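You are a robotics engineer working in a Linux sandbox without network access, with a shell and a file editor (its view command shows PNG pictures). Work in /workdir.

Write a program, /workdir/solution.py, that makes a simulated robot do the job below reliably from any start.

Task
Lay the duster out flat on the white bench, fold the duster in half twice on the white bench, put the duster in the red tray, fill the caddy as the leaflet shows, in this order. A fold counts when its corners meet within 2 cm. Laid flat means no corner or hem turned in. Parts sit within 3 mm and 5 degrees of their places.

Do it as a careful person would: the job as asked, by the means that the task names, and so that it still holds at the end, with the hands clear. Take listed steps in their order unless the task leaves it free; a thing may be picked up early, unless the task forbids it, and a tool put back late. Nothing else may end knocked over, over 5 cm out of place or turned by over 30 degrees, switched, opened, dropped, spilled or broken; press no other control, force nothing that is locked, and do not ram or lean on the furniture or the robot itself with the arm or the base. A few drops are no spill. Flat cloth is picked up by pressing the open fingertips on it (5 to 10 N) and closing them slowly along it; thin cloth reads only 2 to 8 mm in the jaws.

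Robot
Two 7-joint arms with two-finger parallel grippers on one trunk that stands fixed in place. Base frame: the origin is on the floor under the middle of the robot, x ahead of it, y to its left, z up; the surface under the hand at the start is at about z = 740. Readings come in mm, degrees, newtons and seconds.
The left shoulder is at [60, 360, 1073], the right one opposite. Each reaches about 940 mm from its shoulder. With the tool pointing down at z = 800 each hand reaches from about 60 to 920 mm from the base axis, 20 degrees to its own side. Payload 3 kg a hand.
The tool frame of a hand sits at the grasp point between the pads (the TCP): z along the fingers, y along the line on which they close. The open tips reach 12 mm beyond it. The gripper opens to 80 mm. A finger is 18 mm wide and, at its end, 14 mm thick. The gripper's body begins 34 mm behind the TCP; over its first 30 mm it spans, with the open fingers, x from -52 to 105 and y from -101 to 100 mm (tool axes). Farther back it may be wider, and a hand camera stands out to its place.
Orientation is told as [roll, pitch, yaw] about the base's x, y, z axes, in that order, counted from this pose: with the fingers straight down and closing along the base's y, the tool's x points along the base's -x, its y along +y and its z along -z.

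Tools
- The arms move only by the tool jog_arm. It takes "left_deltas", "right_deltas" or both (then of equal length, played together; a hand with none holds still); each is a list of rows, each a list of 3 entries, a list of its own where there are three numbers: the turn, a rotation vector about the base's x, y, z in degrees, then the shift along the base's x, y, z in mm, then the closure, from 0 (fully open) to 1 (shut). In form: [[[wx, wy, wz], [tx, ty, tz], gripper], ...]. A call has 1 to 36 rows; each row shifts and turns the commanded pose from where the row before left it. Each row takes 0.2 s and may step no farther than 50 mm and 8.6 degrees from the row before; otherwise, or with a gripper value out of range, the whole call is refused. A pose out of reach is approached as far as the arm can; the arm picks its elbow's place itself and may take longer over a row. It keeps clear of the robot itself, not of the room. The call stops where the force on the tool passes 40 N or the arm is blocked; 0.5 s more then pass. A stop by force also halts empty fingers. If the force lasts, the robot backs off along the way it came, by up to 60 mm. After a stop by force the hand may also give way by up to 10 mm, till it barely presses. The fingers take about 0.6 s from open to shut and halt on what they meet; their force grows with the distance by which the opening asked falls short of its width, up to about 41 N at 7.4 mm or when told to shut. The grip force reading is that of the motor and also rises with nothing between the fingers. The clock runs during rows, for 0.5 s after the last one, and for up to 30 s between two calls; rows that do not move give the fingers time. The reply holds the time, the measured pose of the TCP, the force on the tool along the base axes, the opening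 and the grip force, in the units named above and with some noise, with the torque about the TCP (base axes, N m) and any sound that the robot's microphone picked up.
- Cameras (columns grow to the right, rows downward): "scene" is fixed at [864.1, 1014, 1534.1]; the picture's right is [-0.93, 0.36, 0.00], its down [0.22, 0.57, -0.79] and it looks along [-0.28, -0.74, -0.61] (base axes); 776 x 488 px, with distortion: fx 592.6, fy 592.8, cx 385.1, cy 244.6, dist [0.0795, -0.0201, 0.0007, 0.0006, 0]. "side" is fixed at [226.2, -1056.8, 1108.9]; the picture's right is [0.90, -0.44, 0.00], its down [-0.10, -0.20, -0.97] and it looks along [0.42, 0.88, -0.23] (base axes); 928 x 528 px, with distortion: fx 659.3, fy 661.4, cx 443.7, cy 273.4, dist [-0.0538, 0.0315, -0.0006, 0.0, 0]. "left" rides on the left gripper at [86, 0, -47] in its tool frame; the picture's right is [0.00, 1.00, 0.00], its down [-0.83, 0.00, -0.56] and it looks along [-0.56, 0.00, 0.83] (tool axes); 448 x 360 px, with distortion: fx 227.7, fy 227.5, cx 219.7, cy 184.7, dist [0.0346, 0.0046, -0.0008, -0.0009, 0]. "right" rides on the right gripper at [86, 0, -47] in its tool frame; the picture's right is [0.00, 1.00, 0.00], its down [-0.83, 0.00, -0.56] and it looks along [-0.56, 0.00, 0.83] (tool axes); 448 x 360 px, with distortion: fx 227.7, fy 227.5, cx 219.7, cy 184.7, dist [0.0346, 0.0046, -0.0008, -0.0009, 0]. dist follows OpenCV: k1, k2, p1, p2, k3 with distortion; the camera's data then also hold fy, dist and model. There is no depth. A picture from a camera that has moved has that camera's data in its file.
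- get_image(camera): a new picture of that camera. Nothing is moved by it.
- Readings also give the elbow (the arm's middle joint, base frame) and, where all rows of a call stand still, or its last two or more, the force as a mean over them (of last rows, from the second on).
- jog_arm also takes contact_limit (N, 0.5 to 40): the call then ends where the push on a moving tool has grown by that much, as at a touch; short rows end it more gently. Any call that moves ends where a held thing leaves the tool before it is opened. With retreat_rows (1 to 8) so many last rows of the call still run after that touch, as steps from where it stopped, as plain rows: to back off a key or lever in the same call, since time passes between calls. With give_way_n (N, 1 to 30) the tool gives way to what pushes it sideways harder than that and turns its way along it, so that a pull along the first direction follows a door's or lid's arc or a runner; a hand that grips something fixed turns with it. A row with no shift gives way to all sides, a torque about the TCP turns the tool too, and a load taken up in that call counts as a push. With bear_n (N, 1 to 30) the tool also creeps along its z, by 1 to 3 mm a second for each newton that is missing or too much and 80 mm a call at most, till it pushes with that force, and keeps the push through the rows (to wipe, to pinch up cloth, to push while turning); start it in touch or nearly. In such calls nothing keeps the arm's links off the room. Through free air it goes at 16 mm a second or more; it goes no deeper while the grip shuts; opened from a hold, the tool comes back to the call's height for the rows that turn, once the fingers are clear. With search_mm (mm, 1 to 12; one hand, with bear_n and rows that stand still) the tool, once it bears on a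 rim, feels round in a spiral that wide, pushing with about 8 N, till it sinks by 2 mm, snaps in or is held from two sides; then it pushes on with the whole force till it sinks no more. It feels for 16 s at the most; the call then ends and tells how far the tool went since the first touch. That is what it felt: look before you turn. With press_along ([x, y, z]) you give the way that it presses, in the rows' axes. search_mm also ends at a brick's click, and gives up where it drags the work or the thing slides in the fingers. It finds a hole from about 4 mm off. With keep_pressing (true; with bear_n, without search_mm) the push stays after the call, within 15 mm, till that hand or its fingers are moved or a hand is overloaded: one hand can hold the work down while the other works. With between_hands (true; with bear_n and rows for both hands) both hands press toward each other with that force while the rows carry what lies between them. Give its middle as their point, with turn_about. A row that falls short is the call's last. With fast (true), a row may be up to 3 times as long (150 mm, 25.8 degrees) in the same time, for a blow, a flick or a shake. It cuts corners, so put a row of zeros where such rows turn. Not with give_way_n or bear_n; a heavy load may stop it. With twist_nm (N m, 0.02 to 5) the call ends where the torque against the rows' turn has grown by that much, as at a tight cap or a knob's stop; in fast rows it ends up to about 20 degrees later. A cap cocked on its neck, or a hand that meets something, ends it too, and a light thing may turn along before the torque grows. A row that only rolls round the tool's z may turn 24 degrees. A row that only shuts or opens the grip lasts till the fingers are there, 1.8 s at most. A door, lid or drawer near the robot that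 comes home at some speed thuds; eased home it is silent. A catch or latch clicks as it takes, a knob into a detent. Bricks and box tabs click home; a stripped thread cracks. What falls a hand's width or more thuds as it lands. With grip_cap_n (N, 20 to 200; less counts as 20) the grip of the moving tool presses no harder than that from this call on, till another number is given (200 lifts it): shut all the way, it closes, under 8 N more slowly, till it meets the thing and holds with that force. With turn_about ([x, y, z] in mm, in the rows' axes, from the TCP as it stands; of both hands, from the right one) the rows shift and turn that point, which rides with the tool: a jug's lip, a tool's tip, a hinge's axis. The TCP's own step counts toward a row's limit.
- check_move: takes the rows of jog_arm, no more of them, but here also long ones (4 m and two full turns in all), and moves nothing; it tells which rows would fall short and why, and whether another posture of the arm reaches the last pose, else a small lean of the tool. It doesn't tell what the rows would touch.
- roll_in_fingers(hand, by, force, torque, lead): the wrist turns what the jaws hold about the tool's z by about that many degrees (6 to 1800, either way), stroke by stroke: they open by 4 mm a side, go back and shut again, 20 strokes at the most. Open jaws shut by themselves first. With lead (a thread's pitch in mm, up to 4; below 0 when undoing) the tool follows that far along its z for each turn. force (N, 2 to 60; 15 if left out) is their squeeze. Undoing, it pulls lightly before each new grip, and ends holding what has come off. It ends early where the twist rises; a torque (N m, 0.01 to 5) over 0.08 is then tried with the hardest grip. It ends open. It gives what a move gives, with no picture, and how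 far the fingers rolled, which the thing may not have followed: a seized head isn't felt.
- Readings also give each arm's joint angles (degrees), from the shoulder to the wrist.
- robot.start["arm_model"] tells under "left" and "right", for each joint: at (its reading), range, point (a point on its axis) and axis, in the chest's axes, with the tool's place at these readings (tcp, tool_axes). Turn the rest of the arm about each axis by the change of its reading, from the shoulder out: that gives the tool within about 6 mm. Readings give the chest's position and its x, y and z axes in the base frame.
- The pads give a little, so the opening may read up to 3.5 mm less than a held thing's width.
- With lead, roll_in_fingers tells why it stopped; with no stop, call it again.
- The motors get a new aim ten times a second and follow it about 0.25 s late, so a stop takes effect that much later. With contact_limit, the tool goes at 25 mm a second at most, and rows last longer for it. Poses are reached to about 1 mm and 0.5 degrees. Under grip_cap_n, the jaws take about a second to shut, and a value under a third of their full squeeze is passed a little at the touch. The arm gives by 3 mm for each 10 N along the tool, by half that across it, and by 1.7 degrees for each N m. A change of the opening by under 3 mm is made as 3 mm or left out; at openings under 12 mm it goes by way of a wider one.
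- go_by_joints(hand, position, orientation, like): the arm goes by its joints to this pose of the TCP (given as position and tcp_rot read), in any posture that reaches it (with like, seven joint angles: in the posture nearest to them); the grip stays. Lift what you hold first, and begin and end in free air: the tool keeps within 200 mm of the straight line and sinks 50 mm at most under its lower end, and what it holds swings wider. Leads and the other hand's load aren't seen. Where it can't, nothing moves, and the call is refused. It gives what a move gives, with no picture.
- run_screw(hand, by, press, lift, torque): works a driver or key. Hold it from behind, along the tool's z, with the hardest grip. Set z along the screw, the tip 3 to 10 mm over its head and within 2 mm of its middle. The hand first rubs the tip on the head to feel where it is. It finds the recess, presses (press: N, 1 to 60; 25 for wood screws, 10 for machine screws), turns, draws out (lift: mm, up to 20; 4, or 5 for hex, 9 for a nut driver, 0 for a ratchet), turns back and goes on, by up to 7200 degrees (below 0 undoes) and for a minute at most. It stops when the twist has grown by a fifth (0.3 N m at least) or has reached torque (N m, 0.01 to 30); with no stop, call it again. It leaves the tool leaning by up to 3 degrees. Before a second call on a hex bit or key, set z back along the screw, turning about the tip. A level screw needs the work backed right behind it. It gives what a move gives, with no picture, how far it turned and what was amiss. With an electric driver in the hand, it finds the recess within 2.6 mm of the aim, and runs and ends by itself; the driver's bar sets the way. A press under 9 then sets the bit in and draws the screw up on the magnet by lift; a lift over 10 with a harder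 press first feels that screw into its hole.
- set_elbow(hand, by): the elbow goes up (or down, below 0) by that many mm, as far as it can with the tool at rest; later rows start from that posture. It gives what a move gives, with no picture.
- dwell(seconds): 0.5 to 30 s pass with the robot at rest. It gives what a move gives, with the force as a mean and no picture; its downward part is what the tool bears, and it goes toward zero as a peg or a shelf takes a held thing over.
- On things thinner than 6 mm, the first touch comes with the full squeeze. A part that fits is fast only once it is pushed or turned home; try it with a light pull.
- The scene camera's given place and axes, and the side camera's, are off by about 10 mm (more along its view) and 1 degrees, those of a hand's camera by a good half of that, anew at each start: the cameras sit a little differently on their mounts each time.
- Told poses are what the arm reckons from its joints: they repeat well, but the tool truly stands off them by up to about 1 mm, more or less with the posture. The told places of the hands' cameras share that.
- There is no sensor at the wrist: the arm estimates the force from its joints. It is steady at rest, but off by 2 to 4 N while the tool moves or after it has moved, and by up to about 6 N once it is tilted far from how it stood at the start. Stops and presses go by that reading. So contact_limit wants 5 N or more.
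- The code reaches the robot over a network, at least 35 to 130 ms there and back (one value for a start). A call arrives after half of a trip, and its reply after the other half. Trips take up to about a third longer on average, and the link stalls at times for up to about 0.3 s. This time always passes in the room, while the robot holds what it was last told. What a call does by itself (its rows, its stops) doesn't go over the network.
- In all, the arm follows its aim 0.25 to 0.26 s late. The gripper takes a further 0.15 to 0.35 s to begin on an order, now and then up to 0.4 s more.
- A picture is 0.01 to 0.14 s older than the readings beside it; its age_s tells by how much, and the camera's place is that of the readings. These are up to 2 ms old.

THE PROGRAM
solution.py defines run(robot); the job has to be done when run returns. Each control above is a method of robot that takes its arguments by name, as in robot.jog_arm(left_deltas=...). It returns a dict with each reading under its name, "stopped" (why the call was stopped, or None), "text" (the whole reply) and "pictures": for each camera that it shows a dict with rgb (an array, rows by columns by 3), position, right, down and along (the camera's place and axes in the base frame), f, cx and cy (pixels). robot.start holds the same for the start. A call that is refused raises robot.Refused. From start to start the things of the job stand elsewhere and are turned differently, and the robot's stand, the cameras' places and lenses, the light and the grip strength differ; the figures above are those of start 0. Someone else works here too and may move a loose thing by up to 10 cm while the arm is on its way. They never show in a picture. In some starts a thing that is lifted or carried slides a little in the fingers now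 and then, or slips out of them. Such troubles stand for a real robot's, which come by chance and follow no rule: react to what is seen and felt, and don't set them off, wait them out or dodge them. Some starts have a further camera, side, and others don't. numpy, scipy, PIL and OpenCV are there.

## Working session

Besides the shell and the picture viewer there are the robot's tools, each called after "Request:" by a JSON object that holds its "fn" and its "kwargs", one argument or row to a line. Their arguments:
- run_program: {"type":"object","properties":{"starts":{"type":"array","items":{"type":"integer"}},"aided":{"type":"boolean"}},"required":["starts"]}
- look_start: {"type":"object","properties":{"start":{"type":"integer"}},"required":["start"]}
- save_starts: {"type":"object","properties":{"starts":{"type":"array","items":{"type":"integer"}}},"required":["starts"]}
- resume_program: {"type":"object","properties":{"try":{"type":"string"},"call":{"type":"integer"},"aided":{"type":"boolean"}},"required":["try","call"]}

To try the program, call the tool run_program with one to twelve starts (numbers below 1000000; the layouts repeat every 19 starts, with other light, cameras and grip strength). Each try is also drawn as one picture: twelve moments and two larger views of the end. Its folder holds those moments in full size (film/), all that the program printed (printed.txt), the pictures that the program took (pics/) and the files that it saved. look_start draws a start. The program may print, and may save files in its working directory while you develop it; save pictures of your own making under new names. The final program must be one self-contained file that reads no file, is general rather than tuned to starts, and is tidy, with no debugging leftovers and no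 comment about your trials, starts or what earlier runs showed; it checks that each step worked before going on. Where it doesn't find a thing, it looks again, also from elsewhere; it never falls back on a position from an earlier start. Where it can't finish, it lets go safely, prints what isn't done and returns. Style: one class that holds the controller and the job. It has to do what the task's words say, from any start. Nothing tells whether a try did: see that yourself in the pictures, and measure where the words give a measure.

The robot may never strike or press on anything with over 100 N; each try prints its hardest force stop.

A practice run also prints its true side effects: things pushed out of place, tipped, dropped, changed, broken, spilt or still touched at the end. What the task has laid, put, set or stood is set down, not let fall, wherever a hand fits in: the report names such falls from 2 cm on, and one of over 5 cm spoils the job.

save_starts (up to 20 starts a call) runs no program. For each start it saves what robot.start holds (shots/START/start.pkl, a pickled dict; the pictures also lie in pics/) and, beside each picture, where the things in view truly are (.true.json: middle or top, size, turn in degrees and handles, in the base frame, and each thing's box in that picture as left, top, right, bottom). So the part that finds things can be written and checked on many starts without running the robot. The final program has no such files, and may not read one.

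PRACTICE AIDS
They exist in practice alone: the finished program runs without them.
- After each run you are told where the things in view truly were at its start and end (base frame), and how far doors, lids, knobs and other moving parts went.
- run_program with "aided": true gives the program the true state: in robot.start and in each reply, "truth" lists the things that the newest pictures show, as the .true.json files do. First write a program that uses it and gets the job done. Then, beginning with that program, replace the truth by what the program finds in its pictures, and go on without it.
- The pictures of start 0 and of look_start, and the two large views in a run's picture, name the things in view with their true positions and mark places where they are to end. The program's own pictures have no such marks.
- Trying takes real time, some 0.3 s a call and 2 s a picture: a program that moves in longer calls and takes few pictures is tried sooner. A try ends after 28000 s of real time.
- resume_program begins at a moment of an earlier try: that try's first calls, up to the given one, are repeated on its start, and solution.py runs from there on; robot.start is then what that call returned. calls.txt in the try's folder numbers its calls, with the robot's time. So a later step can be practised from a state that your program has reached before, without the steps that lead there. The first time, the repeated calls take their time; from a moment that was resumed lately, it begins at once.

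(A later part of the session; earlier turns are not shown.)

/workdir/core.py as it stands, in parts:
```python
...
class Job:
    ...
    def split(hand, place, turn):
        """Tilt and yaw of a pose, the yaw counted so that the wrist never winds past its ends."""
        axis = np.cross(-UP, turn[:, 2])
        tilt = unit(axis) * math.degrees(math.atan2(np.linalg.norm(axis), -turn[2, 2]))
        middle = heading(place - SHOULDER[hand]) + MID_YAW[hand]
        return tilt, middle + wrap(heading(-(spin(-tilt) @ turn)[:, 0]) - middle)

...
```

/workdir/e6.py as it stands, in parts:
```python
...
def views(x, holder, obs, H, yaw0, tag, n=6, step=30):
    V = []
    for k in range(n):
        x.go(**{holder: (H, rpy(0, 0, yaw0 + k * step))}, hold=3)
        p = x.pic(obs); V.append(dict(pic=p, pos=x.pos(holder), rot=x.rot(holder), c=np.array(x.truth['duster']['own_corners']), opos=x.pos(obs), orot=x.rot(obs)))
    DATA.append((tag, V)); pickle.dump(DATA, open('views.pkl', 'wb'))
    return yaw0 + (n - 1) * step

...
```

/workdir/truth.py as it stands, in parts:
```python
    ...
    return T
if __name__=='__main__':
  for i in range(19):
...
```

Request:
{"fn": "run_program", "kwargs": {
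  "starts": [0,1,2,3,4,8,9,10,12,15,17,18],
  "aided": true
}}

```text
start 0: the program ran to its end; ended at 271 s after 130 calls; force stops 0; side effects: kit tray was pushed out of place; kit cloth is still touched; picture: runs/010_start0/film.png
truly, at the start (base frame, mm): duster middle [550.0, -4.0, 762.0], its own corners [[452.0, 65.0, 750.0], [511.0, -35.0, 742.0], [512.0, -84.0, 755.0], [622.0, 50.0, 741.0]], 28% lying open; white bench top [648.0, 50.0, 740.0], turned -90.0 degrees; red tray top [498.0, -275.0, 744.0], turned -90.0 degrees; cleaning caddy middle [621.0, 270.0, 757.0], turned -176.0 degrees; alcohol bottle middle [447.0, 396.0, 792.0], turned -6.0 degrees; swab tube middle [419.0, 326.0, 791.0], turned 10.0 degrees; contact cleaner can middle [482.0, 592.0, 794.0], turned -78.0 degrees; inspection loupe middle [414.0, 464.0, 769.0], turned 41.0 degrees; abrasive block middle [525.0, 416.0, 772.0], turned -118.0 degrees; grease pot middle [448.0, 218.0, 770.0], turned 63.0 degrees; terminal brush middle [355.0, 509.0, 781.0], turned -93.0 degrees; red tray middle [498.0, -275.0, 752.0], turned -90.0 degrees; leaflet middle [854.0, 342.0, 873.0], turned -87.0 degrees
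truly, at the end (base frame, mm): duster middle [458.0, -316.0, 754.0], its own corners [[431.0, -249.0, 741.0], [498.0, -376.0, 754.0], [479.0, -240.0, 760.0], [393.0, -158.0, 752.0]], 32% lying open; white bench top [648.0, 50.0, 740.0], turned -90.0 degrees; red tray top [858.0, -365.0, 744.0], turned -90.0 degrees; cleaning caddy middle [621.0, 270.0, 757.0], turned -176.0 degrees; alcohol bottle middle [447.0, 396.0, 792.0], turned -6.0 degrees; swab tube middle [419.0, 326.0, 791.0], turned 10.0 degrees; contact cleaner can middle [482.0, 592.0, 794.0], turned -78.0 degrees; inspection loupe middle [414.0, 464.0, 769.0], turned 41.0 degrees; abrasive block middle [525.0, 416.0, 772.0], turned -118.0 degrees; grease pot middle [448.0, 218.0, 770.0], turned 63.0 degrees; terminal brush middle [355.0, 509.0, 781.0], turned -93.0 degrees; red tray middle [858.0, -365.0, 752.0], turned -90.0 degrees

start 1: the program ran to its end; ended at 263 s after 118 calls; force stops 1, the hardest at 40 N; side effects: kit cleaner on the floor; kit tray was pushed out of place; picture: runs/010_start1/film.png
truly, at the start (base frame, mm): duster middle [618.0, -84.0, 762.0], its own corners [[515.0, -71.0, 747.0], [587.0, -127.0, 741.0], [587.0, -180.0, 749.0], [633.0, 16.0, 741.0]], 21% lying open; white bench top [698.0, -50.0, 740.0], turned -90.0 degrees; red tray top [548.0, -375.0, 744.0], turned -90.0 degrees; cleaning caddy middle [615.0, 269.0, 757.0], turned 142.0 degrees; alcohol bottle middle [440.0, 329.0, 792.0], turned 83.0 degrees; swab tube middle [372.0, 362.0, 791.0], turned -125.0 degrees; contact cleaner can middle [422.0, 74.0, 794.0], turned 111.0 degrees; inspection loupe middle [432.0, 415.0, 769.0], turned 81.0 degrees; abrasive block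 middle [587.0, 87.0, 772.0], turned -123.0 degrees; grease pot middle [399.0, 484.0, 770.0], turned 10.0 degrees; terminal brush middle [522.0, 475.0, 781.0], turned 139.0 degrees; leaflet middle [860.0, 168.0, 873.0], turned -90.0 degrees; red tray middle [548.0, -375.0, 752.0], turned -90.0 degrees
truly, at the end (base frame, mm): duster middle [580.0, -210.0, 744.0], its own corners [[501.0, -38.0, 741.0], [585.0, -71.0, 751.0], [602.0, -389.0, 753.0], [469.0, -331.0, 741.0]], 65% lying open; white bench top [698.0, -50.0, 740.0], turned -90.0 degrees; red tray top [909.0, -465.0, 744.0], turned -90.0 degrees; cleaning caddy middle [615.0, 269.0, 757.0], turned 142.0 degrees; alcohol bottle middle [440.0, 329.0, 792.0], turned 83.0 degrees; swab tube middle [372.0, 362.0, 791.0], turned -125.0 degrees; contact cleaner can middle [445.0, 90.0, 17.0], turned 97.0 degrees; inspection loupe middle [432.0, 415.0, 769.0], turned 81.0 degrees; abrasive block middle [587.0, 87.0, 772.0], turned -123.0 degrees; grease pot middle [399.0, 484.0, 770.0], turned 10.0 degrees; terminal brush middle [522.0, 475.0, 781.0], turned 139.0 degrees; red tray middle [909.0, -465.0, 752.0], turned -90.0 degrees; leaflet middle [860.0, 168.0, 873.0], turned -90.0 degrees

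start 2: the program ran to its end; ended at 242 s after 119 calls; force stops 1, the hardest at 40 N; side effects: kit tray was pushed out of place; picture: runs/010_start2/film.png
truly, at the start (base frame, mm): duster middle [625.0, -122.0, 760.0], its own corners [[535.0, -35.0, 753.0], [558.0, -129.0, 742.0], [564.0, -223.0, 744.0], [697.0, -52.0, 741.0]], 24% lying open; white bench top [648.0, -50.0, 740.0], turned -90.0 degrees; red tray top [498.0, -375.0, 744.0], turned -90.0 degrees; cleaning caddy middle [627.0, 150.0, 757.0], turned -177.0 degrees; alcohol bottle middle [479.0, 39.0, 792.0], turned -163.0 degrees; swab tube middle [410.0, 399.0, 791.0], turned -166.0 degrees; contact cleaner can middle [435.0, 150.0, 794.0], turned -65.0 degrees; inspection loupe middle [435.0, 295.0, 769.0], turned 65.0 degrees; abrasive block middle [541.0, 294.0, 772.0], turned 130.0 degrees; grease pot middle [480.0, 481.0, 770.0], turned 82.0 degrees; terminal brush middle [360.0, 384.0, 781.0], turned 119.0 degrees; leaflet middle [866.0, 223.0, 873.0], turned -90.0 degrees; red tray middle [498.0, -375.0, 752.0], turned -90.0 degrees
truly, at the end (base frame, mm): duster middle [484.0, -386.0, 757.0], its own corners [[451.0, -434.0, 751.0], [505.0, -331.0, 787.0], [524.0, -271.0, 742.0], [477.0, -270.0, 784.0]], 23% lying open; red tray top [858.0, -465.0, 744.0], turned -90.0 degrees; cleaning caddy middle [627.0, 150.0, 757.0], turned -177.0 degrees; alcohol bottle middle [479.0, 39.0, 792.0], turned -163.0 degrees; swab tube middle [410.0, 399.0, 791.0], turned -166.0 degrees; contact cleaner can middle [435.0, 150.0, 794.0], turned -65.0 degrees; inspection loupe middle [435.0, 295.0, 769.0], turned 65.0 degrees; abrasive block middle [541.0, 294.0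, 772.0], turned 130.0 degrees; grease pot middle [480.0, 481.0, 770.0], turned 82.0 degrees; terminal brush middle [360.0, 384.0, 781.0], turned 119.0 degrees; red tray middle [858.0, -465.0, 752.0], turned -90.0 degrees

start 3: the program ran to its end; ended at 234 s after 118 calls; force stops 0; side effects: kit tray was pushed out of place; kit cloth is still touched; picture: runs/010_start3/film.png
truly, at the start (base frame, mm): duster middle [673.0, -46.0, 763.0], its own corners [[586.0, -3.0, 756.0], [635.0, -62.0, 741.0], [648.0, -121.0, 763.0], [695.0, 54.0, 741.0]], 24% lying open; white bench top [698.0, -50.0, 740.0], turned -90.0 degrees; red tray top [548.0, -375.0, 744.0], turned -90.0 degrees; cleaning caddy middle [662.0, 286.0, 757.0], turned -173.0 degrees; alcohol bottle middle [450.0, 202.0, 792.0], turned 91.0 degrees; swab tube middle [423.0, 260.0, 791.0], turned -133.0 degrees; contact cleaner can middle [561.0, 433.0, 794.0], turned 146.0 degrees; inspection loupe middle [428.0, -21.0, 769.0], turned -109.0 degrees; abrasive block middle [476.0, 505.0, 772.0], turned 79.0 degrees; grease pot middle [444.0, 399.0, 770.0], turned 61.0 degrees; terminal brush middle [573.0, 63.0, 781.0], turned -148.0 degrees; red tray middle [548.0, -375.0, 752.0], turned -90.0 degrees
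truly, at the end (base frame, mm): duster middle [518.0, -414.0, 755.0], its own corners [[566.0, -299.0, 765.0], [547.0, -256.0, 741.0], [515.0, -505.0, 753.0], [481.0, -472.0, 766.0]], 34% lying open; white bench top [698.0, -50.0, 740.0], turned -90.0 degrees; red tray top [909.0, -465.0, 744.0], turned -90.0 degrees; cleaning caddy middle [662.0, 286.0, 757.0], turned -173.0 degrees; alcohol bottle middle [450.0, 202.0, 792.0], turned 91.0 degrees; swab tube middle [423.0, 260.0, 791.0], turned -133.0 degrees; contact cleaner can middle [561.0, 433.0, 794.0], turned 146.0 degrees; inspection loupe middle [428.0, -21.0, 769.0], turned -109.0 degrees; abrasive block middle [476.0, 505.0, 772.0], turned 79.0 degrees; grease pot middle [444.0, 399.0, 770.0], turned 61.0 degrees; terminal brush middle [573.0, 63.0, 781.0], turned -148.0 degrees; red tray middle [909.0, -465.0, 752.0], turned -90.0 degrees

start 4: the program ran to its end; ended at 235 s after 106 calls; force stops 0; side effects: kit tray was pushed out of place; picture: runs/010_start4/film.png
truly, at the start (base frame, mm): duster middle [583.0, -17.0, 761.0], its own corners [[490.0, 55.0, 741.0], [559.0, -33.0, 741.0], [547.0, -68.0, 751.0], [652.0, 66.0, 741.0]], 25% lying open; white bench top [648.0, 50.0, 740.0], turned -90.0 degrees; red tray top [498.0, -275.0, 744.0], turned -90.0 degrees; cleaning caddy middle [615.0, 296.0, 757.0], turned 35.0 degrees; alcohol bottle middle [328.0, 433.0, 792.0], turned -119.0 degrees; swab tube middle [339.0, 507.0, 791.0], turned 49.0 degrees; contact cleaner can middle [431.0, 587.0, 794.0], turned -142.0 degrees; inspection loupe middle [403.0, 330.0, 769.0], turned 61.0 degrees; abrasive block middle [401.0, 247.0, 772.0], turned -85.0 degrees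; grease pot middle [445.0, 458.0, 770.0], turned -86.0 degrees; terminal brush middle [536.0, 133.0, 781.0], turned 44.0 degrees; red tray middle [498.0, -275.0, 752.0], turned -90.0 degrees
truly, at the end (base frame, mm): duster middle [465.0, -293.0, 760.0], its own corners [[451.0, -309.0, 753.0], [475.0, -129.0, 768.0], [475.0, -361.0, 741.0], [478.0, -413.0, 750.0]], 29% lying open; white bench top [648.0, 50.0, 740.0], turned -90.0 degrees; red tray top [859.0, -364.0, 744.0], turned -90.0 degrees; cleaning caddy middle [615.0, 296.0, 757.0], turned 35.0 degrees; alcohol bottle middle [328.0, 433.0, 792.0], turned -119.0 degrees; swab tube middle [339.0, 507.0, 791.0], turned 49.0 degrees; contact cleaner can middle [431.0, 587.0, 794.0], turned -142.0 degrees; inspection loupe middle [403.0, 330.0, 769.0], turned 61.0 degrees; abrasive block middle [401.0, 247.0, 772.0], turned -85.0 degrees; grease pot middle [445.0, 458.0, 770.0], turned -86.0 degrees; terminal brush middle [536.0, 133.0, 781.0], turned 44.0 degrees; red tray middle [859.0, -364.0, 752.0], turned -90.0 degrees

start 8: the program ran to its end; ended at 222 s after 110 calls; force stops 0; side effects: kit tray was pushed out of place; kit cloth is still touched; picture: runs/010_start8/film.png
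truly, at the start (base frame, mm): duster middle [676.0, 35.0, 765.0], its own corners [[589.0, 96.0, 752.0], [617.0, 19.0, 755.0], [612.0, -38.0, 741.0], [725.0, 128.0, 741.0]], 23% lying open; white bench top [748.0, 50.0, 740.0], turned -90.0 degrees; red tray top [598.0, -275.0, 744.0], turned -90.0 degrees; cleaning caddy middle [729.0, 270.0, 757.0], turned 75.0 degrees; alcohol bottle middle [626.0, 464.0, 792.0], turned 160.0 degrees; swab tube middle [537.0, 111.0, 791.0], turned -91.0 degrees; contact cleaner can middle [494.0, 430.0, 794.0], turned -141.0 degrees; inspection loupe middle [531.0, 255.0, 769.0], turned 39.0 degrees; abrasive block middle [595.0, 558.0, 772.0], turned 48.0 degrees; grease pot middle [707.0, 508.0, 770.0], turned 25.0 degrees; terminal brush middle [563.0, 491.0, 781.0], turned -69.0 degrees; red tray middle [598.0, -275.0, 752.0], turned -90.0 degrees
truly, at the end (base frame, mm): duster middle [570.0, -348.0, 756.0], its own corners [[529.0, -370.0, 750.0], [578.0, -484.0, 741.0], [577.0, -178.0, 742.0], [496.0, -258.0, 771.0]], 31% lying open; white bench top [748.0, 50.0, 740.0], turned -90.0 degrees; red tray top [951.0, -363.0, 744.0], turned -90.0 degrees; cleaning caddy middle [729.0, 270.0, 757.0], turned 75.0 degrees; alcohol bottle middle [626.0, 464.0, 792.0], turned 160.0 degrees; swab tube middle [537.0, 111.0, 791.0], turned -91.0 degrees; contact cleaner can middle [494.0, 430.0, 794.0], turned -141.0 degrees; inspection loupe middle [531.0, 255.0, 769.0], turned 39.0 degrees; abrasive block middle [595.0, 558.0, 772.0], turned 48.0 degrees; grease pot middle [707.0, 508.0, 770.0], turned 25.0 degrees; terminal brush middle [563.0, 491.0, 781.0], turned -69.0 degrees; red tray middle [951.0, -363.0, 752.0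], turned -90.0 degrees

start 9: the program ran to its end; ended at 212 s after 102 calls; force stops 4, the hardest at 40 N; side effects: kit tray was pushed out of place; kit tray is still touched; kit cloth is still touched; kit tray was dropped, not set down; picture: runs/010_start9/film.png
truly, at the start (base frame, mm): duster middle [452.0, -127.0, 763.0], its own corners [[359.0, -64.0, 752.0], [406.0, -143.0, 757.0], [414.0, -190.0, 756.0], [524.0, -72.0, 741.0]], 26% lying open; white bench top [598.0, -50.0, 740.0], turned -90.0 degrees; red tray top [448.0, -375.0, 744.0], turned -90.0 degrees; cleaning caddy middle [528.0, 171.0, 757.0], turned 105.0 degrees; alcohol bottle middle [351.0, 209.0, 792.0], turned 8.0 degrees; swab tube middle [381.0, 494.0, 791.0], turned -41.0 degrees; contact cleaner can middle [332.0, 322.0, 794.0], turned -30.0 degrees; inspection loupe middle [395.0, 305.0, 769.0], turned 2.0 degrees; abrasive block middle [563.0, 401.0, 772.0], turned 174.0 degrees; grease pot middle [388.0, 53.0, 770.0], turned 99.0 degrees; terminal brush middle [477.0, 453.0, 781.0], turned -1.0 degrees; red tray middle [448.0, -375.0, 752.0], turned -90.0 degrees; leaflet middle [780.0, 196.0, 873.0], turned -89.0 degrees
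truly, at the end (base frame, mm): duster middle [375.0, -225.0, 1222.0], its own corners [[228.0, -248.0, 1246.0], [325.0, -288.0, 1242.0], [445.0, -168.0, 1227.0], [296.0, -244.0, 1218.0]], 23% lying open; white bench top [598.0, -50.0, 740.0], turned -90.0 degrees; red tray top [351.0, -219.0, 1209.0], turned 0.0 degrees; cleaning caddy middle [528.0, 171.0, 757.0], turned 105.0 degrees; alcohol bottle middle [351.0, 209.0, 792.0], turned 8.0 degrees; swab tube middle [381.0, 494.0, 791.0], turned -41.0 degrees; contact cleaner can middle [332.0, 322.0, 794.0], turned -30.0 degrees; inspection loupe middle [395.0, 305.0, 769.0], turned 2.0 degrees; abrasive block middle [563.0, 401.0, 772.0], turned 174.0 degrees; grease pot middle [388.0, 53.0, 770.0], turned 99.0 degrees; terminal brush middle [477.0, 453.0, 781.0], turned -1.0 degrees; red tray middle [351.0, -219.0, 1217.0], turned 0.0 degrees; leaflet middle [780.0, 196.0, 873.0], turned -89.0 degrees

start 10: the program ran to its end; ended at 311 s after 142 calls; force stops 0; side effects: kit alcohol on the floor; kit tray was pushed out of place; picture: runs/010_start10/film.png
truly, at the start (base frame, mm): duster middle [624.0, -121.0, 763.0], its own corners [[550.0, -24.0, 741.0], [583.0, -131.0, 741.0], [564.0, -223.0, 742.0], [707.0, -76.0, 741.0]], 28% lying open; white bench top [748.0, -50.0, 740.0], turned -90.0 degrees; red tray top [598.0, -375.0, 744.0], turned -90.0 degrees; cleaning caddy middle [720.0, 296.0, 757.0], turned 38.0 degrees; alcohol bottle middle [424.0, 51.0, 792.0], turned 112.0 degrees; swab tube middle [543.0, 407.0, 791.0], turned 70.0 degrees; contact cleaner can middle [493.0, 125.0, 794.0], turned -135.0 degrees; inspection loupe middle [443.0, 259.0, 769.0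], turned 122.0 degrees; abrasive block middle [518.0, 330.0, 772.0], turned 28.0 degrees; grease pot middle [640.0, 71.0, 770.0], turned -168.0 degrees; terminal brush middle [708.0, 56.0, 781.0], turned -96.0 degrees; red tray middle [598.0, -375.0, 752.0], turned -90.0 degrees
truly, at the end (base frame, mm): duster middle [568.0, -358.0, 755.0], its own corners [[571.0, -283.0, 743.0], [534.0, -392.0, 741.0], [589.0, -264.0, 742.0], [492.0, -231.0, 741.0]], 31% lying open; white bench top [748.0, -50.0, 740.0], turned -90.0 degrees; red tray top [951.0, -464.0, 744.0], turned -90.0 degrees; cleaning caddy middle [720.0, 296.0, 757.0], turned 38.0 degrees; alcohol bottle middle [544.0, 369.0, 20.0], turned -139.0 degrees; swab tube middle [543.0, 407.0, 791.0], turned 70.0 degrees; contact cleaner can middle [493.0, 125.0, 794.0], turned -135.0 degrees; inspection loupe middle [443.0, 259.0, 769.0], turned 122.0 degrees; abrasive block middle [518.0, 330.0, 772.0], turned 28.0 degrees; grease pot middle [640.0, 71.0, 770.0], turned -168.0 degrees; terminal brush middle [708.0, 56.0, 781.0], turned -96.0 degrees; red tray middle [951.0, -464.0, 752.0], turned -90.0 degrees

start 12: the program ran to its end; ended at 297 s after 139 calls; force stops 0; side effects: kit tray was pushed out of place; picture: runs/010_start12/film.png
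truly, at the start (base frame, mm): duster middle [670.0, 71.0, 764.0], its own corners [[584.0, 146.0, 745.0], [614.0, 53.0, 741.0], [631.0, 34.0, 751.0], [733.0, 156.0, 741.0]], 25% lying open; white bench top [698.0, 50.0, 740.0], turned -90.0 degrees; red tray top [548.0, -275.0, 744.0], turned -90.0 degrees; cleaning caddy middle [692.0, 369.0, 757.0], turned -61.0 degrees; alcohol bottle middle [384.0, 392.0, 792.0], turned 174.0 degrees; swab tube middle [554.0, 440.0, 791.0], turned 85.0 degrees; contact cleaner can middle [542.0, 288.0, 794.0], turned 110.0 degrees; inspection loupe middle [551.0, 186.0, 769.0], turned -135.0 degrees; abrasive block middle [401.0, 565.0, 772.0], turned -20.0 degrees; grease pot middle [457.0, 496.0, 770.0], turned 156.0 degrees; terminal brush middle [424.0, 233.0, 781.0], turned -162.0 degrees; red tray middle [548.0, -275.0, 752.0], turned -90.0 degrees
truly, at the end (base frame, mm): duster middle [518.0, -326.0, 755.0], its own corners [[505.0, -344.0, 781.0], [506.0, -321.0, 776.0], [494.0, -142.0, 741.0], [538.0, -216.0, 741.0]], 28% lying open; white bench top [698.0, 50.0, 740.0], turned -90.0 degrees; red tray top [908.0, -366.0, 744.0], turned -90.0 degrees; cleaning caddy middle [692.0, 369.0, 757.0], turned -61.0 degrees; alcohol bottle middle [384.0, 392.0, 792.0], turned 174.0 degrees; swab tube middle [554.0, 440.0, 791.0], turned 85.0 degrees; contact cleaner can middle [542.0, 288.0, 794.0], turned 110.0 degrees; inspection loupe middle [551.0, 186.0, 769.0], turned -135.0 degrees; abrasive block middle [401.0, 565.0, 772.0], turned -20.0 degrees; grease pot middle [457.0, 496.0, 770.0], turned 156.0 degrees; terminal brush middle [424.0, 233.0, 781.0], turned -162.0 degrees; red tray middle [908.0, -366.0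, 752.0], turned -90.0 degrees

start 15: the program ran to its end; ended at 244 s after 114 calls; force stops 1, the hardest at 40 N; side effects: kit tray was pushed out of place; picture: runs/010_start15/film.png
truly, at the start (base frame, mm): duster middle [581.0, -89.0, 763.0], its own corners [[501.0, -14.0, 744.0], [537.0, -103.0, 749.0], [525.0, -145.0, 746.0], [631.0, -17.0, 741.0]], 24% lying open; white bench top [698.0, -50.0, 740.0], turned -90.0 degrees; red tray top [548.0, -375.0, 744.0], turned -90.0 degrees; cleaning caddy middle [685.0, 331.0, 757.0], turned -168.0 degrees; alcohol bottle middle [634.0, 122.0, 792.0], turned -124.0 degrees; swab tube middle [456.0, 105.0, 791.0], turned 14.0 degrees; contact cleaner can middle [500.0, 257.0, 794.0], turned 78.0 degrees; inspection loupe middle [473.0, 355.0, 769.0], turned 145.0 degrees; abrasive block middle [400.0, 366.0, 772.0], turned -118.0 degrees; grease pot middle [403.0, 201.0, 770.0], turned -142.0 degrees; terminal brush middle [653.0, 202.0, 781.0], turned -42.0 degrees; red tray middle [548.0, -375.0, 752.0], turned -90.0 degrees
truly, at the end (base frame, mm): duster middle [530.0, -226.0, 742.0], its own corners [[692.0, -396.0, 747.0], [668.0, -78.0, 751.0], [392.0, -55.0, 744.0], [378.0, -384.0, 743.0]], 93% lying open; white bench top [698.0, -50.0, 740.0], turned -90.0 degrees; red tray top [909.0, -465.0, 744.0], turned -90.0 degrees; cleaning caddy middle [685.0, 331.0, 757.0], turned -168.0 degrees; alcohol bottle middle [634.0, 122.0, 792.0], turned -124.0 degrees; swab tube middle [456.0, 105.0, 791.0], turned 14.0 degrees; contact cleaner can middle [500.0, 257.0, 794.0], turned 78.0 degrees; inspection loupe middle [473.0, 355.0, 769.0], turned 145.0 degrees; abrasive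 block middle [400.0, 366.0, 772.0], turned -118.0 degrees; grease pot middle [403.0, 201.0, 770.0], turned -142.0 degrees; terminal brush middle [653.0, 202.0, 781.0], turned -42.0 degrees

start 17: the program ran to its end; ended at 334 s after 172 calls; force stops 1, the hardest at 40 N; side effects: kit tray was pushed out of place; kit tray was dropped, not set down; picture: runs/010_start17/film.png
truly, at the start (base frame, mm): duster middle [489.0, -39.0, 763.0], its own corners [[382.0, -2.0, 757.0], [453.0, -66.0, 750.0], [462.0, -127.0, 758.0], [541.0, 44.0, 741.0]], 28% lying open; white bench top [598.0, -50.0, 740.0], turned -90.0 degrees; red tray top [448.0, -375.0, 744.0], turned -90.0 degrees; cleaning caddy middle [583.0, 359.0, 757.0], turned -18.0 degrees; alcohol bottle middle [295.0, 4.0, 792.0], turned -6.0 degrees; swab tube middle [302.0, 119.0, 791.0], turned 82.0 degrees; contact cleaner can middle [524.0, 51.0, 794.0], turned 27.0 degrees; inspection loupe middle [514.0, 118.0, 769.0], turned -49.0 degrees; abrasive block middle [630.0, 114.0, 772.0], turned -26.0 degrees; grease pot middle [447.0, 201.0, 770.0], turned -146.0 degrees; terminal brush middle [417.0, 80.0, 781.0], turned -93.0 degrees; red tray middle [448.0, -375.0, 752.0], turned -90.0 degrees; leaflet middle [833.0, 282.0, 873.0], turned -91.0 degrees
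truly, at the end (base frame, mm): duster middle [481.0, -407.0, 754.0], its own corners [[550.0, -305.0, 763.0], [481.0, -205.0, 753.0], [450.0, -497.0, 741.0], [461.0, -528.0, 746.0]], 37% lying open; white bench top [598.0, -50.0, 740.0], turned -90.0 degrees; red tray top [372.0, -196.0, 744.0], turned -4.0 degrees; cleaning caddy middle [583.0, 359.0, 757.0], turned -18.0 degrees; alcohol bottle middle [295.0, 4.0, 792.0], turned -6.0 degrees; swab tube middle [302.0, 119.0, 791.0], turned 82.0 degrees; contact cleaner can middle [524.0, 51.0, 794.0], turned 27.0 degrees; inspection loupe middle [514.0, 118.0, 769.0], turned -49.0 degrees; abrasive block middle [630.0, 114.0, 772.0], turned -26.0 degrees; grease pot middle [447.0, 201.0, 770.0], turned -146.0 degrees; terminal brush middle [417.0, 80.0, 781.0], turned -93.0 degrees; red tray middle [372.0, -196.0, 752.0], turned -4.0 degrees

start 18: the program ran to its end; ended at 253 s after 116 calls; force stops 0; side effects: kit tray was pushed out of place; kit cloth is still touched; picture: runs/010_start18/film.png
truly, at the start (base frame, mm): duster middle [638.0, -7.0, 763.0], its own corners [[547.0, 38.0, 754.0], [589.0, -32.0, 741.0], [573.0, -69.0, 741.0], [720.0, 55.0, 741.0]], 25% lying open; white bench top [748.0, -50.0, 740.0], turned -90.0 degrees; red tray top [598.0, -375.0, 744.0], turned -90.0 degrees; cleaning caddy middle [682.0, 345.0, 757.0], turned -65.0 degrees; alcohol bottle middle [502.0, 349.0, 792.0], turned -132.0 degrees; swab tube middle [463.0, 261.0, 791.0], turned 66.0 degrees; contact cleaner can middle [541.0, 229.0, 794.0], turned 13.0 degrees; inspection loupe middle [551.0, 128.0, 769.0], turned -101.0 degrees; abrasive block middle [646.0, 156.0, 772.0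], turned -169.0 degrees; grease pot middle [484.0, 61.0, 770.0], turned 123.0 degrees; terminal brush middle [451.0, 141.0, 781.0], turned -140.0 degrees; red tray middle [598.0, -375.0, 752.0], turned -90.0 degrees
truly, at the end (base frame, mm): duster middle [548.0, -339.0, 755.0], its own corners [[549.0, -173.0, 741.0], [592.0, -362.0, 750.0], [567.0, -445.0, 751.0], [589.0, -378.0, 741.0]], 31% lying open; white bench top [748.0, -50.0, 740.0], turned -90.0 degrees; red tray top [951.0, -465.0, 744.0], turned -90.0 degrees; cleaning caddy middle [682.0, 345.0, 757.0], turned -65.0 degrees; alcohol bottle middle [502.0, 349.0, 792.0], turned -132.0 degrees; swab tube middle [463.0, 261.0, 791.0], turned 66.0 degrees; contact cleaner can middle [541.0, 229.0, 794.0], turned 13.0 degrees; inspection loupe middle [551.0, 128.0, 769.0], turned -101.0 degrees; abrasive block middle [646.0, 156.0, 772.0], turned -169.0 degrees; grease pot middle [484.0, 61.0, 770.0], turned 123.0 degrees; terminal brush middle [451.0, 141.0, 781.0], turned -140.0 degrees; red tray middle [951.0, -465.0, 752.0], turned -90.0 degrees
```

```bash
cd /workdir; for s in 0 12; do echo == $s; grep -v -e sheet -e inset runs/010_start$s/log.txt | cut -c1-200 | head -42; done
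```

```text
== 0
[  8  16.9|  25] TRUE look [[452, 65, 750], [511, -35, 742], [512, -84, 755], [622, 50, 741]] top 815.0 open 0.28
[  8  16.9|  25] open_out [ 521. -101.    0.] False
[ 12  27.0|  47] pinched {'right': 2.8}
[ 14  30.8|  69] hang 363.17456186512277
[ 16  36.0|  95] tongue [ 428. -145.    0.] [40.0, 86.0] [ 429. -214.    0.]
[ 17  37.3|  99] SHORT {'left': ([459.0, -215.0, 943.0], [439.0, -214.0, 761.0])} ['row 1 (row 1: the arm would meet the other arm; short by 8.0 mm and 1.0 degrees)']
[ 20  42.0| 116] pinched {'left': 0.0}
[ 24  48.7| 138] TRUE look [[408, -144, 747], [433, -374, 741], [500, -394, 768], [475, -371, 742]] top 787.0 open 0.32
[ 24  48.7| 138] lay_again [ 403. -139.    0.] [ 422. -477.    0.]
[ 28  57.2| 165] pinched {'left': 2.5, 'right': 3.2}
[ 36  74.3| 251] TRUE look [[347, -55, 756], [388, -296, 741], [498, -361, 742], [591, -201, 741]] top 781.0 open 0.57
[ 36  74.3| 251] open_out [ 494. -411.    0.] True
[ 40  82.3| 275] pinched {'right': 3.0}
[ 42  86.8| 298] hang 413.6246635542891
[ 43  91.4| 321] SHORT {'right': ([471.0, -417.0, 926.0], [470.0, -417.0, 926.0]), 'left': ([468.0, -200.0, 972.0], [470.0, -215.0, 970.0])} ['row 20 (row 20: the arm would meet the other arm; short b
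[ 44  91.4| 324] tongue [ 487. -158.    0.] [126.0, 54.0] [ 487. -270.    0.]
[ 45  92.8| 329] SHORT {'left': ([470.0, -215.0, 957.0], [477.0, -270.0, 761.0])} ['row 1 (row 1: the arm would meet the other arm; short by 13.0 mm and 1.0 degrees)']
[ 48  97.8| 351] pinched {'left': 0.0}
[ 52 104.8| 385] TRUE look [[482, -154, 744], [438, -399, 741], [507, -435, 767], [512, -266, 765]] top 783.0 open 0.37
[ 52 104.8| 385] lay_again [ 476. -147.    0.] [ 533. -473.    0.]
[ 56 113.7| 420] pinched {'left': 2.8, 'right': 3.5}
[ 64 133.0| 537] TRUE look [[650, -55, 745], [437, -240, 758], [646, -356, 770], [557, -242, 741]] top 799.0 open 0.4
[ 64 133.0| 537] lay_again [631. -46.   0.] [ 654. -392.    0.]
[ 68 141.7| 571] pinched {'left': 3.2, 'right': 3.2}
[ 76 160.1| 687] TRUE look [[639, -67, 741], [405, -241, 758], [651, -349, 763], [528, -260, 741]] top 792.0 open 0.42
[ 76 160.1| 687] lay_again [647. -55.   0.] [ 665. -394.    0.]
[ 80 169.4| 731] pinched {'left': 1.5, 'right': 4.5}
[ 88 186.9| 848] TRUE look [[623, -46, 741], [383, -237, 757], [649, -351, 753], [497, -265, 741]] top 787.0 open 0.38
[ 88 186.9| 848] open_out [ 379. -236.    0.] True
[ 92 195.9| 876] pinched {'right': 0.0}
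[ 94 200.1| 888] TRUE look [[623, -46, 741], [393, -238, 748], [649, -351, 752], [499, -265, 741]] top 787.0 open 0.37
[ 94 200.1| 888] open_out [ 395. -237.    0.] True
[ 98 209.1| 909] pinched {'right': 0.0}
[100 213.9| 922] TRUE look [[623, -46, 741], [406, -240, 755], [649, -351, 752], [499, -265, 741]] top 787.0 open 0.37
[100 213.9| 922] open_out [ 496. -342.    0.] False
[104 221.3| 964] pinched {'right': 2.5}
[106 225.5| 996] hang 334.7679489425941
[107 232.0|1036] SHORT {'right': ([470.0, -379.0, 884.0], [470.0, -380.0, 885.0]), 'left': ([467.0, -192.0, 972.0], [470.0, -215.0, 970.0])} ['row 22 (row 22: the arm would meet the other arm; short b
[108 232.0|1040] tongue [ 446. -151.    0.] [36.0, 44.0] [ 401. -194.    0.]
[109 234.0|1049] SHORT {'left': ([449.0, -196.0, 952.0], [405.0, -204.0, 761.0])} ['row 3 (row 3: the arm would meet the other arm; short by 7.0 mm and 5.0 degrees)']
[112 238.3|1071] pinched {'left': 0.0}
[116 245.2|1100] TRUE look [[391, -192, 741], [465, -446, 741], [476, -325, 741], [443, -164, 741]] top 796.0 open 0.29
== 12
[  7  15.0|  20] SHORT {'left': ([419.0, 200.0, 1060.0], [420.0, 200.0, 1060.0]), 'right': ([745.0, -109.0, 1049.0], [729.0, 71.0, 1132.0])} ['row 9 (row 9: the arm is stretched; short by 13.0 mm and 
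[  8  15.0|  23] TRUE look [[584, 146, 745], [614, 53, 741], [631, 34, 751], [733, 156, 741]] top 815.0 open 0.25
[  8  15.0|  23] open_out [651.   0.   0.] False
[ 12  24.8|  51] pinched {'right': 3.4}
[ 14  29.2|  76] hang None
[ 16  33.8|  89] TRUE look [[449, 23, 755], [466, -166, 743], [411, -203, 766], [668, -199, 742]] top 801.0 open 0.41
[ 16  33.8|  89] lay_again [447.  25.   0.] [ 666. -200.    0.]
[ 20  43.6| 111] pinched {'left': 2.7, 'right': 2.7}
[ 28  63.8| 178] TRUE look [[693, -51, 741], [412, -52, 749], [371, -382, 741], [695, -384, 743]] top 766.0 open 0.91
[ 28  63.8| 178] lay_again [410. -54.   0.] [ 376. -380.    0.]
[ 32  73.0| 203] pinched {'left': 0.2, 'right': 2.3}
[ 37  81.4| 234] TRUE look [[694, -51, 741], [429, -89, 760], [390, -383, 742], [696, -387, 742]] top 765.0 open 0.9
[ 37  81.4| 234] lay_again [ 395. -380.    0.] [ 693. -385.    0.]
[ 41  92.8| 265] pinched {'left': 2.5, 'right': 2.7}
[ 44 101.0| 305] SHORT {'left': ([718.0, -77.0, 1091.0], [766.0, -70.0, 1088.0]), 'right': ([730.0, -362.0, 1091.0], [766.0, -370.0, 1088.0])} ['row 5 (row 5: the arm is stretched; short by 10.0 mm an
[ 49 113.7| 344] TRUE look [[695, -380, 744], [659, -78, 764], [393, -37, 741], [377, -363, 741]] top 764.0 open 0.89
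[ 49 113.7| 344] lay_again [399. -39.   0.] [ 380. -365.    0.]
[ 53 123.2| 375] pinched {'left': 2.7, 'right': 2.3}
[ 56 128.7| 407] SHORT {'left': ([723.0, -70.0, 1090.0], [746.0, -70.0, 1088.0]), 'right': ([747.0, -370.0, 1088.0], [746.0, -370.0, 1088.0])} ['row 6 (row 6: the arm is stretched; short by 24.0 mm an
[ 61 141.2| 458] TRUE look [[676, -388, 743], [644, -86, 764], [371, -55, 741], [364, -388, 741]] top 764.0 open 0.89
[ 61 141.2| 458] lay_again [375. -58.   0.] [ 366. -383.    0.]
[ 65 151.2| 497] pinched {'left': 2.9, 'right': 3.1}
[ 68 156.3| 526] SHORT {'left': ([722.0, -70.0, 1091.0], [766.0, -70.0, 1088.0]), 'right': ([730.0, -369.0, 1090.0], [766.0, -370.0, 1088.0])} ['row 5 (row 5: the arm is stretched; short by 7.0 mm and
[ 73 168.4| 576] TRUE look [[682, -391, 742], [655, -88, 764], [387, -59, 741], [424, -374, 741]] top 765.0 open 0.83
[ 73 168.4| 576] open_out [ 674. -385.    0.] True
[ 77 176.1| 603] pinched {'right': 2.5}
[ 79 179.8| 625] hang 425.57990649897135
[ 81 184.8| 657] tongue [ 447. -105.    0.] [28.0, 84.0] [ 455. -174.    0.]
[ 85 191.5| 704] pinched {'left': 7.6}
[ 87 197.4| 760] STOP stopped in row 14 (left hand): the force on the tool changed by as much as was asked; the commanded 
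[ 87 197.4| 760] stretched 376
[ 93 211.6| 836] TRUE look [[416, -393, 745], [533, -162, 769], [405, 33, 741], [566, -168, 747]] top 771.0 open 0.41
[ 93 211.6| 836] open_out [ 559. -171.    0.] True
[ 97 220.4| 873] pinched {'right': 2.1}
[ 99 223.9| 903] hang 411.8367988832731
[100 228.5| 926] SHORT {'right': ([511.0, -398.0, 941.0], [510.0, -417.0, 925.0]), 'left': ([503.0, -167.0, 974.0], [510.0, -215.0, 970.0])} ['row 19 (row 19: the arm would meet the other arm; short b
[101 228.5| 930] tongue [ 395. -117.    0.] [78.0, 126.0] [ 378. -227.    0.]
[102 230.0| 937] SHORT {'left': ([487.0, -175.0, 965.0], [388.0, -229.0, 761.0])} ['row 1 (row 1: the arm would meet the other arm; short by 17.0 mm and 1.0 degrees)']
[105 234.9| 958] pinched {'left': 0.0}
[109 242.1| 996] TRUE look [[549, -260, 743], [510, -458, 762], [571, -246, 741], [469, -116, 753]] top 791.0 open 0.39
[109 242.1| 996] open_out [ 389. -127.    0.] True
[113 250.2|1033] pinched {'right': 2.9}
```

```bash
cd /workdir; cat > views.py <<'E'
import pickle,glob,sys,numpy as np,cv2
def load(d):
    out=[]
    with open(d+'/views.pkl','rb') as f:
        while True:
            try: out.append(pickle.load(f))
            except EOFError: return out
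def grid(ims,cols,scale,out='v/a.png',labels=None):
    T=[]
    for i,im in enumerate(ims):
        im=cv2.resize(np.ascontiguousarray(im),None,fx=scale,fy=scale,interpolation=cv2.INTER_AREA if scale<1 else cv2.INTER_CUBIC)
        if T: im=cv2.resize(im,T[0].shape[1::-1])
        if labels: cv2.putText(im,str(labels[i]),(2,12),0,0.42,(255,0,0),1)
        T.append(im)
    while len(T)%cols: T.append(T[0]*0)
    cv2.imwrite(out,np.vstack([np.hstack(T[i:i+cols]) for i in range(0,len(T),cols)])[:,:,::-1])
if __name__=='__main__':
    ims=[];L=[]
    for d in sys.argv[3:]:
        d,_,sel=d.partition(':'); V=load('runs/'+d)
        if sel and sel[0].isalpha(): V=[v for v in V if v['camera']==sel]
        elif sel:
            a,b=map(int,sel.split('-')); V=[v for v in V if a<=v['n']<=b]
        ims+=[v['rgb'] for v in V]; L+=['%s %d'%(d[9:],v['n']) for v in V]
    grid(ims,int(sys.argv[1]),float(sys.argv[2]),labels=L)
E
python3 views.py 8 0.45 010_start0 010_start12 010_start15; for s in 1 2 3 4 8 10 15 18; do echo $s: $(grep -e TRUE -e open_out -e lay_again -e "pinched.*: 0.[0-7]" -e FLAT runs/010_start$s/log.txt | sed -e 's/.*open \([01].*\)/\1/' -e 's/.*open_out.*/O/' -e 's/.*lay_again.*/L/' -e 's/.*pinched.*/x/'); done
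```

```text
1: 0.21 O 0.71 L 0.8 L 0.81 O 0.58 L 0.79 L 0.74 L 0.77 L
2: 0.24 O 0.46 O 0.54 O x 0.27 L x 0.29 O x 0.28 O x 0.28 O x
3: 0.24 O x 0.23 O x 0.17 O x 0.24 O x 0.27 O x 0.37 O x 0.22 O x
4: 0.25 O x 0.23 O 0.42 L 0.43 O x 0.33 O 0.34 O x
8: 0.23 O 0.35 O x 0.36 O 0.42 O x 0.24 O x 0.27 O x
10: 0.28 O x 0.29 O 0.75 O x 0.75 O 0.64 L 0.92 L 0.87 L 0.91 L 0.87 L 0.28 O 0.17 O x
15: 0.24 O 0.55 O x 0.23 O x 0.27 O 0.67 L 0.96 L 0.93 L
18: 0.25 O 0.38 O 0.26 O x 0.25 O 0.65 O 0.2 O 0.63 O x
```

View /workdir/v/a.png

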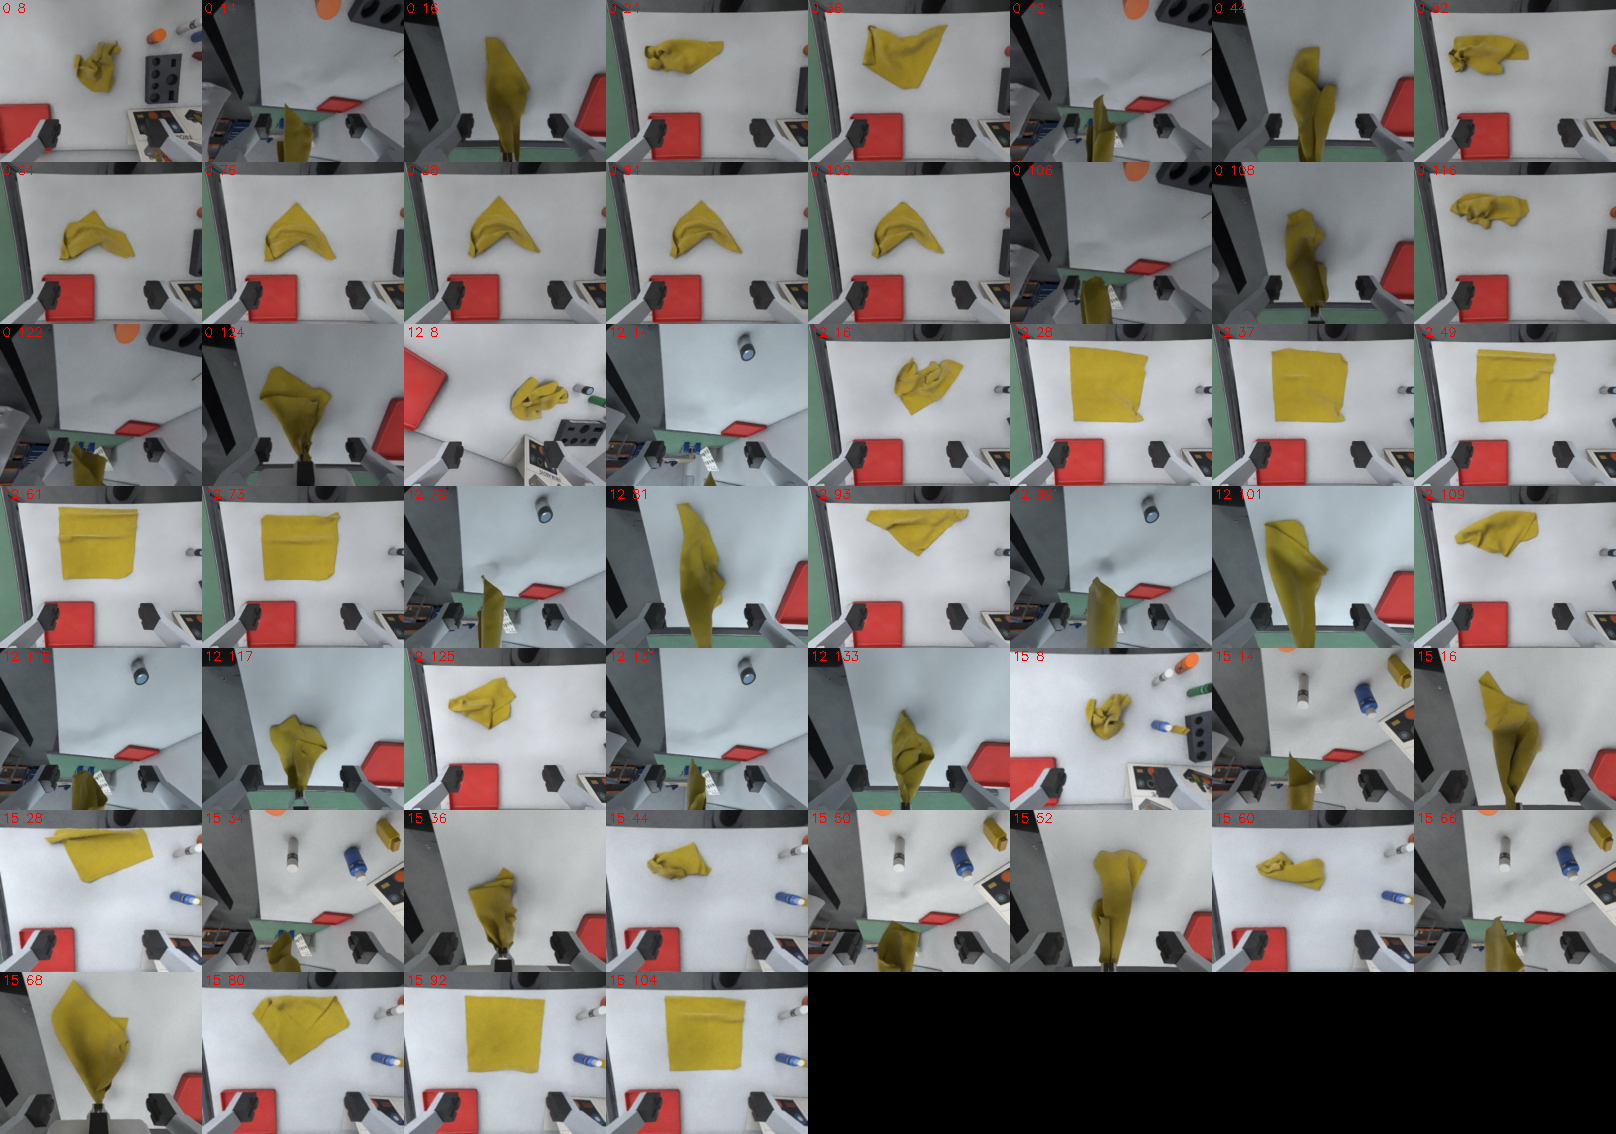

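```bash
cd /workdir; head -8 runs/010_start9/log.txt | cut -c1-330; head -5 runs/010_start17/log.txt | cut -c1-330; cat runs/010_*/log.txt | grep SHORT | grep -o "row [0-9]*: [a-z0-9, ]*" | sed 's/row [0-9]*: //' | sort | uniq -c; grep -h STOP runs/010_*/log.txt | grep -v "as was asked"| cut -c1-150; python3 - <<'E'
import glob,json,collections
R=[json.loads(l[l.find('{'):]) for f in glob.glob('/workdir/runs/007*/log.txt') for l in open(f) if ' REL ' in l]
for key in ('s','kind','rel','shut'):
    d=collections.defaultdict(list)
    for r in R:
        if r['held']>0.6: d[r[key]].append(r['d'][0]<-3)
    print(key,{k:(sum(v),len(v)) for k,v in d.items()})
print([(r['s'],r['kind'],r['tipz'],r['d'],r['side']) for r in R if r['held']>.6])
E
```

```text
[  1   4.1|   4] SHORT {'right': ([340.0, -368.0, 837.0], [329.0, -375.0, 830.0]), 'left': ([421.0, 200.0, 1060.0], [420.0, 200.0, 1060.0])} ["row 12 (row 12: the arm would meet the robot's body; short by 15.0 mm and 4.0 degrees)"]
[  2   4.9|   4] SHORT {'right': ([340.0, -368.0, 836.0], [329.0, -375.0, 761.0])} ["row 1 (row 1: the arm would meet the robot's body; short by 18.0 mm and 0.0 degrees)"]
[  4   8.1|   9] SHORT {'right': ([352.0, -406.0, 806.0], [688.0, -465.0, 762.0])} ["row 3 (row 3: the arm would meet the robot's body; short by 25.0 mm and 0.0 degrees)"]
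[  8  16.5|  20] TRUE look [[359, -64, 752], [406, -143, 757], [414, -190, 756], [524, -72, 741]] top 808.0 open 0.26
[  8  16.5|  20] inset 30.0
[  8  16.5|  20] sheet [[377.0, -214.0], [540.0, -239.0], [581.0, -92.0], [367.0, -43.0]] [164. 152. 220. 172.] stray 52.5 blunt 35.6
[  8  16.5|  20] open_out [ 441. -220.    0.] False
[ 12  23.6|  44] pinched {'right': 4.1}
[  1   3.4|   3] SHORT {'right': ([340.0, -364.0, 841.0], [329.0, -375.0, 830.0]), 'left': ([421.0, 199.0, 1060.0], [420.0, 200.0, 1060.0])} ["row 12 (row 12: the arm would meet the robot's body; short by 19.0 mm and 6.0 degrees)"]
[  2   4.1|   3] SHORT {'right': ([340.0, -364.0, 838.0], [329.0, -375.0, 761.0])} ["row 1 (row 1: the arm would meet the robot's body; short by 18.0 mm and 0.0 degrees)"]
[  8  16.4|  22] TRUE look [[382, -2, 757], [453, -66, 750], [462, -127, 758], [541, 44, 741]] top 812.0 open 0.28
[  8  16.4|  22] inset 10.0
[  8  16.4|  22] sheet [[379.0, 1.0], [468.0, -154.0], [612.0, -108.0], [603.0, 51.0]] [179. 152. 159. 230.] stray 60.6 blunt 22.9
     13 joint 2, 4 at its end 
     43 the arm is stretched
     68 the arm would meet the other arm
      5 the arm would meet the robot
[ 11  23.6|  41] STOP stopped in row 6 (right hand): the force on the tool passed its limit at 40 N (the readings are from
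[ 96 202.0| 959] STOP stopped in row 1 (right hand): the force on the tool passed its limit at 40 N (the readings are from
[ 63 142.2| 616] STOP stopped in row 4 (left hand): the force on the tool passed its limit at 40 N (the readings are from 
[ 79 170.4| 821] STOP stopped in row 16 (right hand): the held thing left the tool; the commanded pose is now the measured
[ 67 143.1| 633] STOP stopped in row 2 (right hand): the force on the tool passed its limit at 40 N (the readings are from
[ 25  52.0| 156] STOP stopped in row 20 (left hand): the force on the tool passed its limit at 40 N (the readings are from
[ 61 129.6| 591] STOP stopped in row 13 (right hand): the force on the tool passed its limit at 40 N (the readings are fro
[ 75 158.2| 788] STOP stopped in row 14 (right hand): the force on the tool passed its limit at 40 N (the readings are fro
[ 91 191.4|1020] STOP stopped in row 13 (right hand): the force on the tool passed its limit at 40 N (the readings are fro
[ 94 195.9|1056] STOP stopped in row 1 (right hand): the held thing left the tool; the commanded pose is now the measured 
s {16: (2, 16), 30: (1, 11), 22: (2, 11)}
kind {'p12': (0, 12), 'p22': (2, 10), 'diag': (3, 16)}
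rel {'A': (3, 16), 'C': (1, 6), 'D': (1, 10), 'B': (0, 6)}
shut {0.985: (1, 16), 1.0: (4, 22)}
[(16, 'p12', -11, [15.0, 4.0, 0.0], 338), (30, 'p22', -20, [28.0, -22.0, 10.0], 300), (30, 'p12', -11, [25.0, 15.0, 4.0], 320), (22, 'diag', -14, [30.0, 4.0, 12.0], 325), (22, 'diag', -10, [-8.0, 8.0, 11.0], 282), (22, 'p22', -15, [13.0, -14.0, 13.0], 308), (30, 'p22', -13, [19.0, 20.0, 13.0], 309), (16, 'p22', -14, [-9.0, -17.0, 12.0], 277), (22, 'p12', -13, [6.0, -2.0, 10.0], 302), (30, 'p12', 1, [25.0, 0.0, 13.0], 321), (30, 'p22', -14, [-19.0, 23.0, 15.0], 263), (16, 'diag', -13, [-12.0, -11.0, 6.0], 279), (30, 'diag', 1, [7.0, 1.0, 110.0], 274), (22, 'diag', -11, [25.0, 10.0, 0.0], 332), (30, 'p22', -8, [16.0, 20.0, 5.0], 330), (30, 'p22', -13, [7.0, -12.0, 10.0], 321), (16, 'diag', -8, [17.0, 9.0, 6.0], 334), (22, 'diag', -13, [-5.0, 4.0, 16.0], 284), (16, 'diag', -13, [34.0, 2.0, 10.0], 323), (16, 'p12', -9, [21.0, -15.0, 13.0], 324), (16, 'p12', -2, [16.0, 10.0, 0.0], 334), (30, 'diag', -13, [33.0, -8.0, 12.0], 322), (16, 'diag', -13, [33.0, 9.0, 12.0], 324), (22, 'p12', -9, [14.0, -14.0, 0.0], 332), (22, 'p22', 6, [22.0, 22.0, 0.0], 337), (30, 'p12', -13, [45.0, 2.0, 10.0], 331), (16, 'p22', 0, [18.0, 26.0, 0.0], 334), (16, 'diag', -13, [43.0, -2.0, 10.0], 329), (16, 'diag', -6, [24.0, 5.0, 4.0], 334), (30, 'p12', -12, [10.0, -10.0, 6.0], 310), (22, 'p12', -14, [34.0, 10.0, 0.0], 331), (16, 'p12', -13, [11.0, -3.0, 8.0], 326), (22, 'diag', -3, [42.0, 8.0, 10.0], 324), (16, 'p12', -17, [-1.0, -15.0, 0.0], 319), (16, 'diag', -10, [24.0, 4.0, 0.0], 328), (16, 'p22', -12, [3.0, -14.0, 8.0], 321), (16, 'diag', -3, [43.0, 19.0, 0.0], 321), (22, 'diag', -11, [21.0, -12.0, 0.0], 331)]
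```

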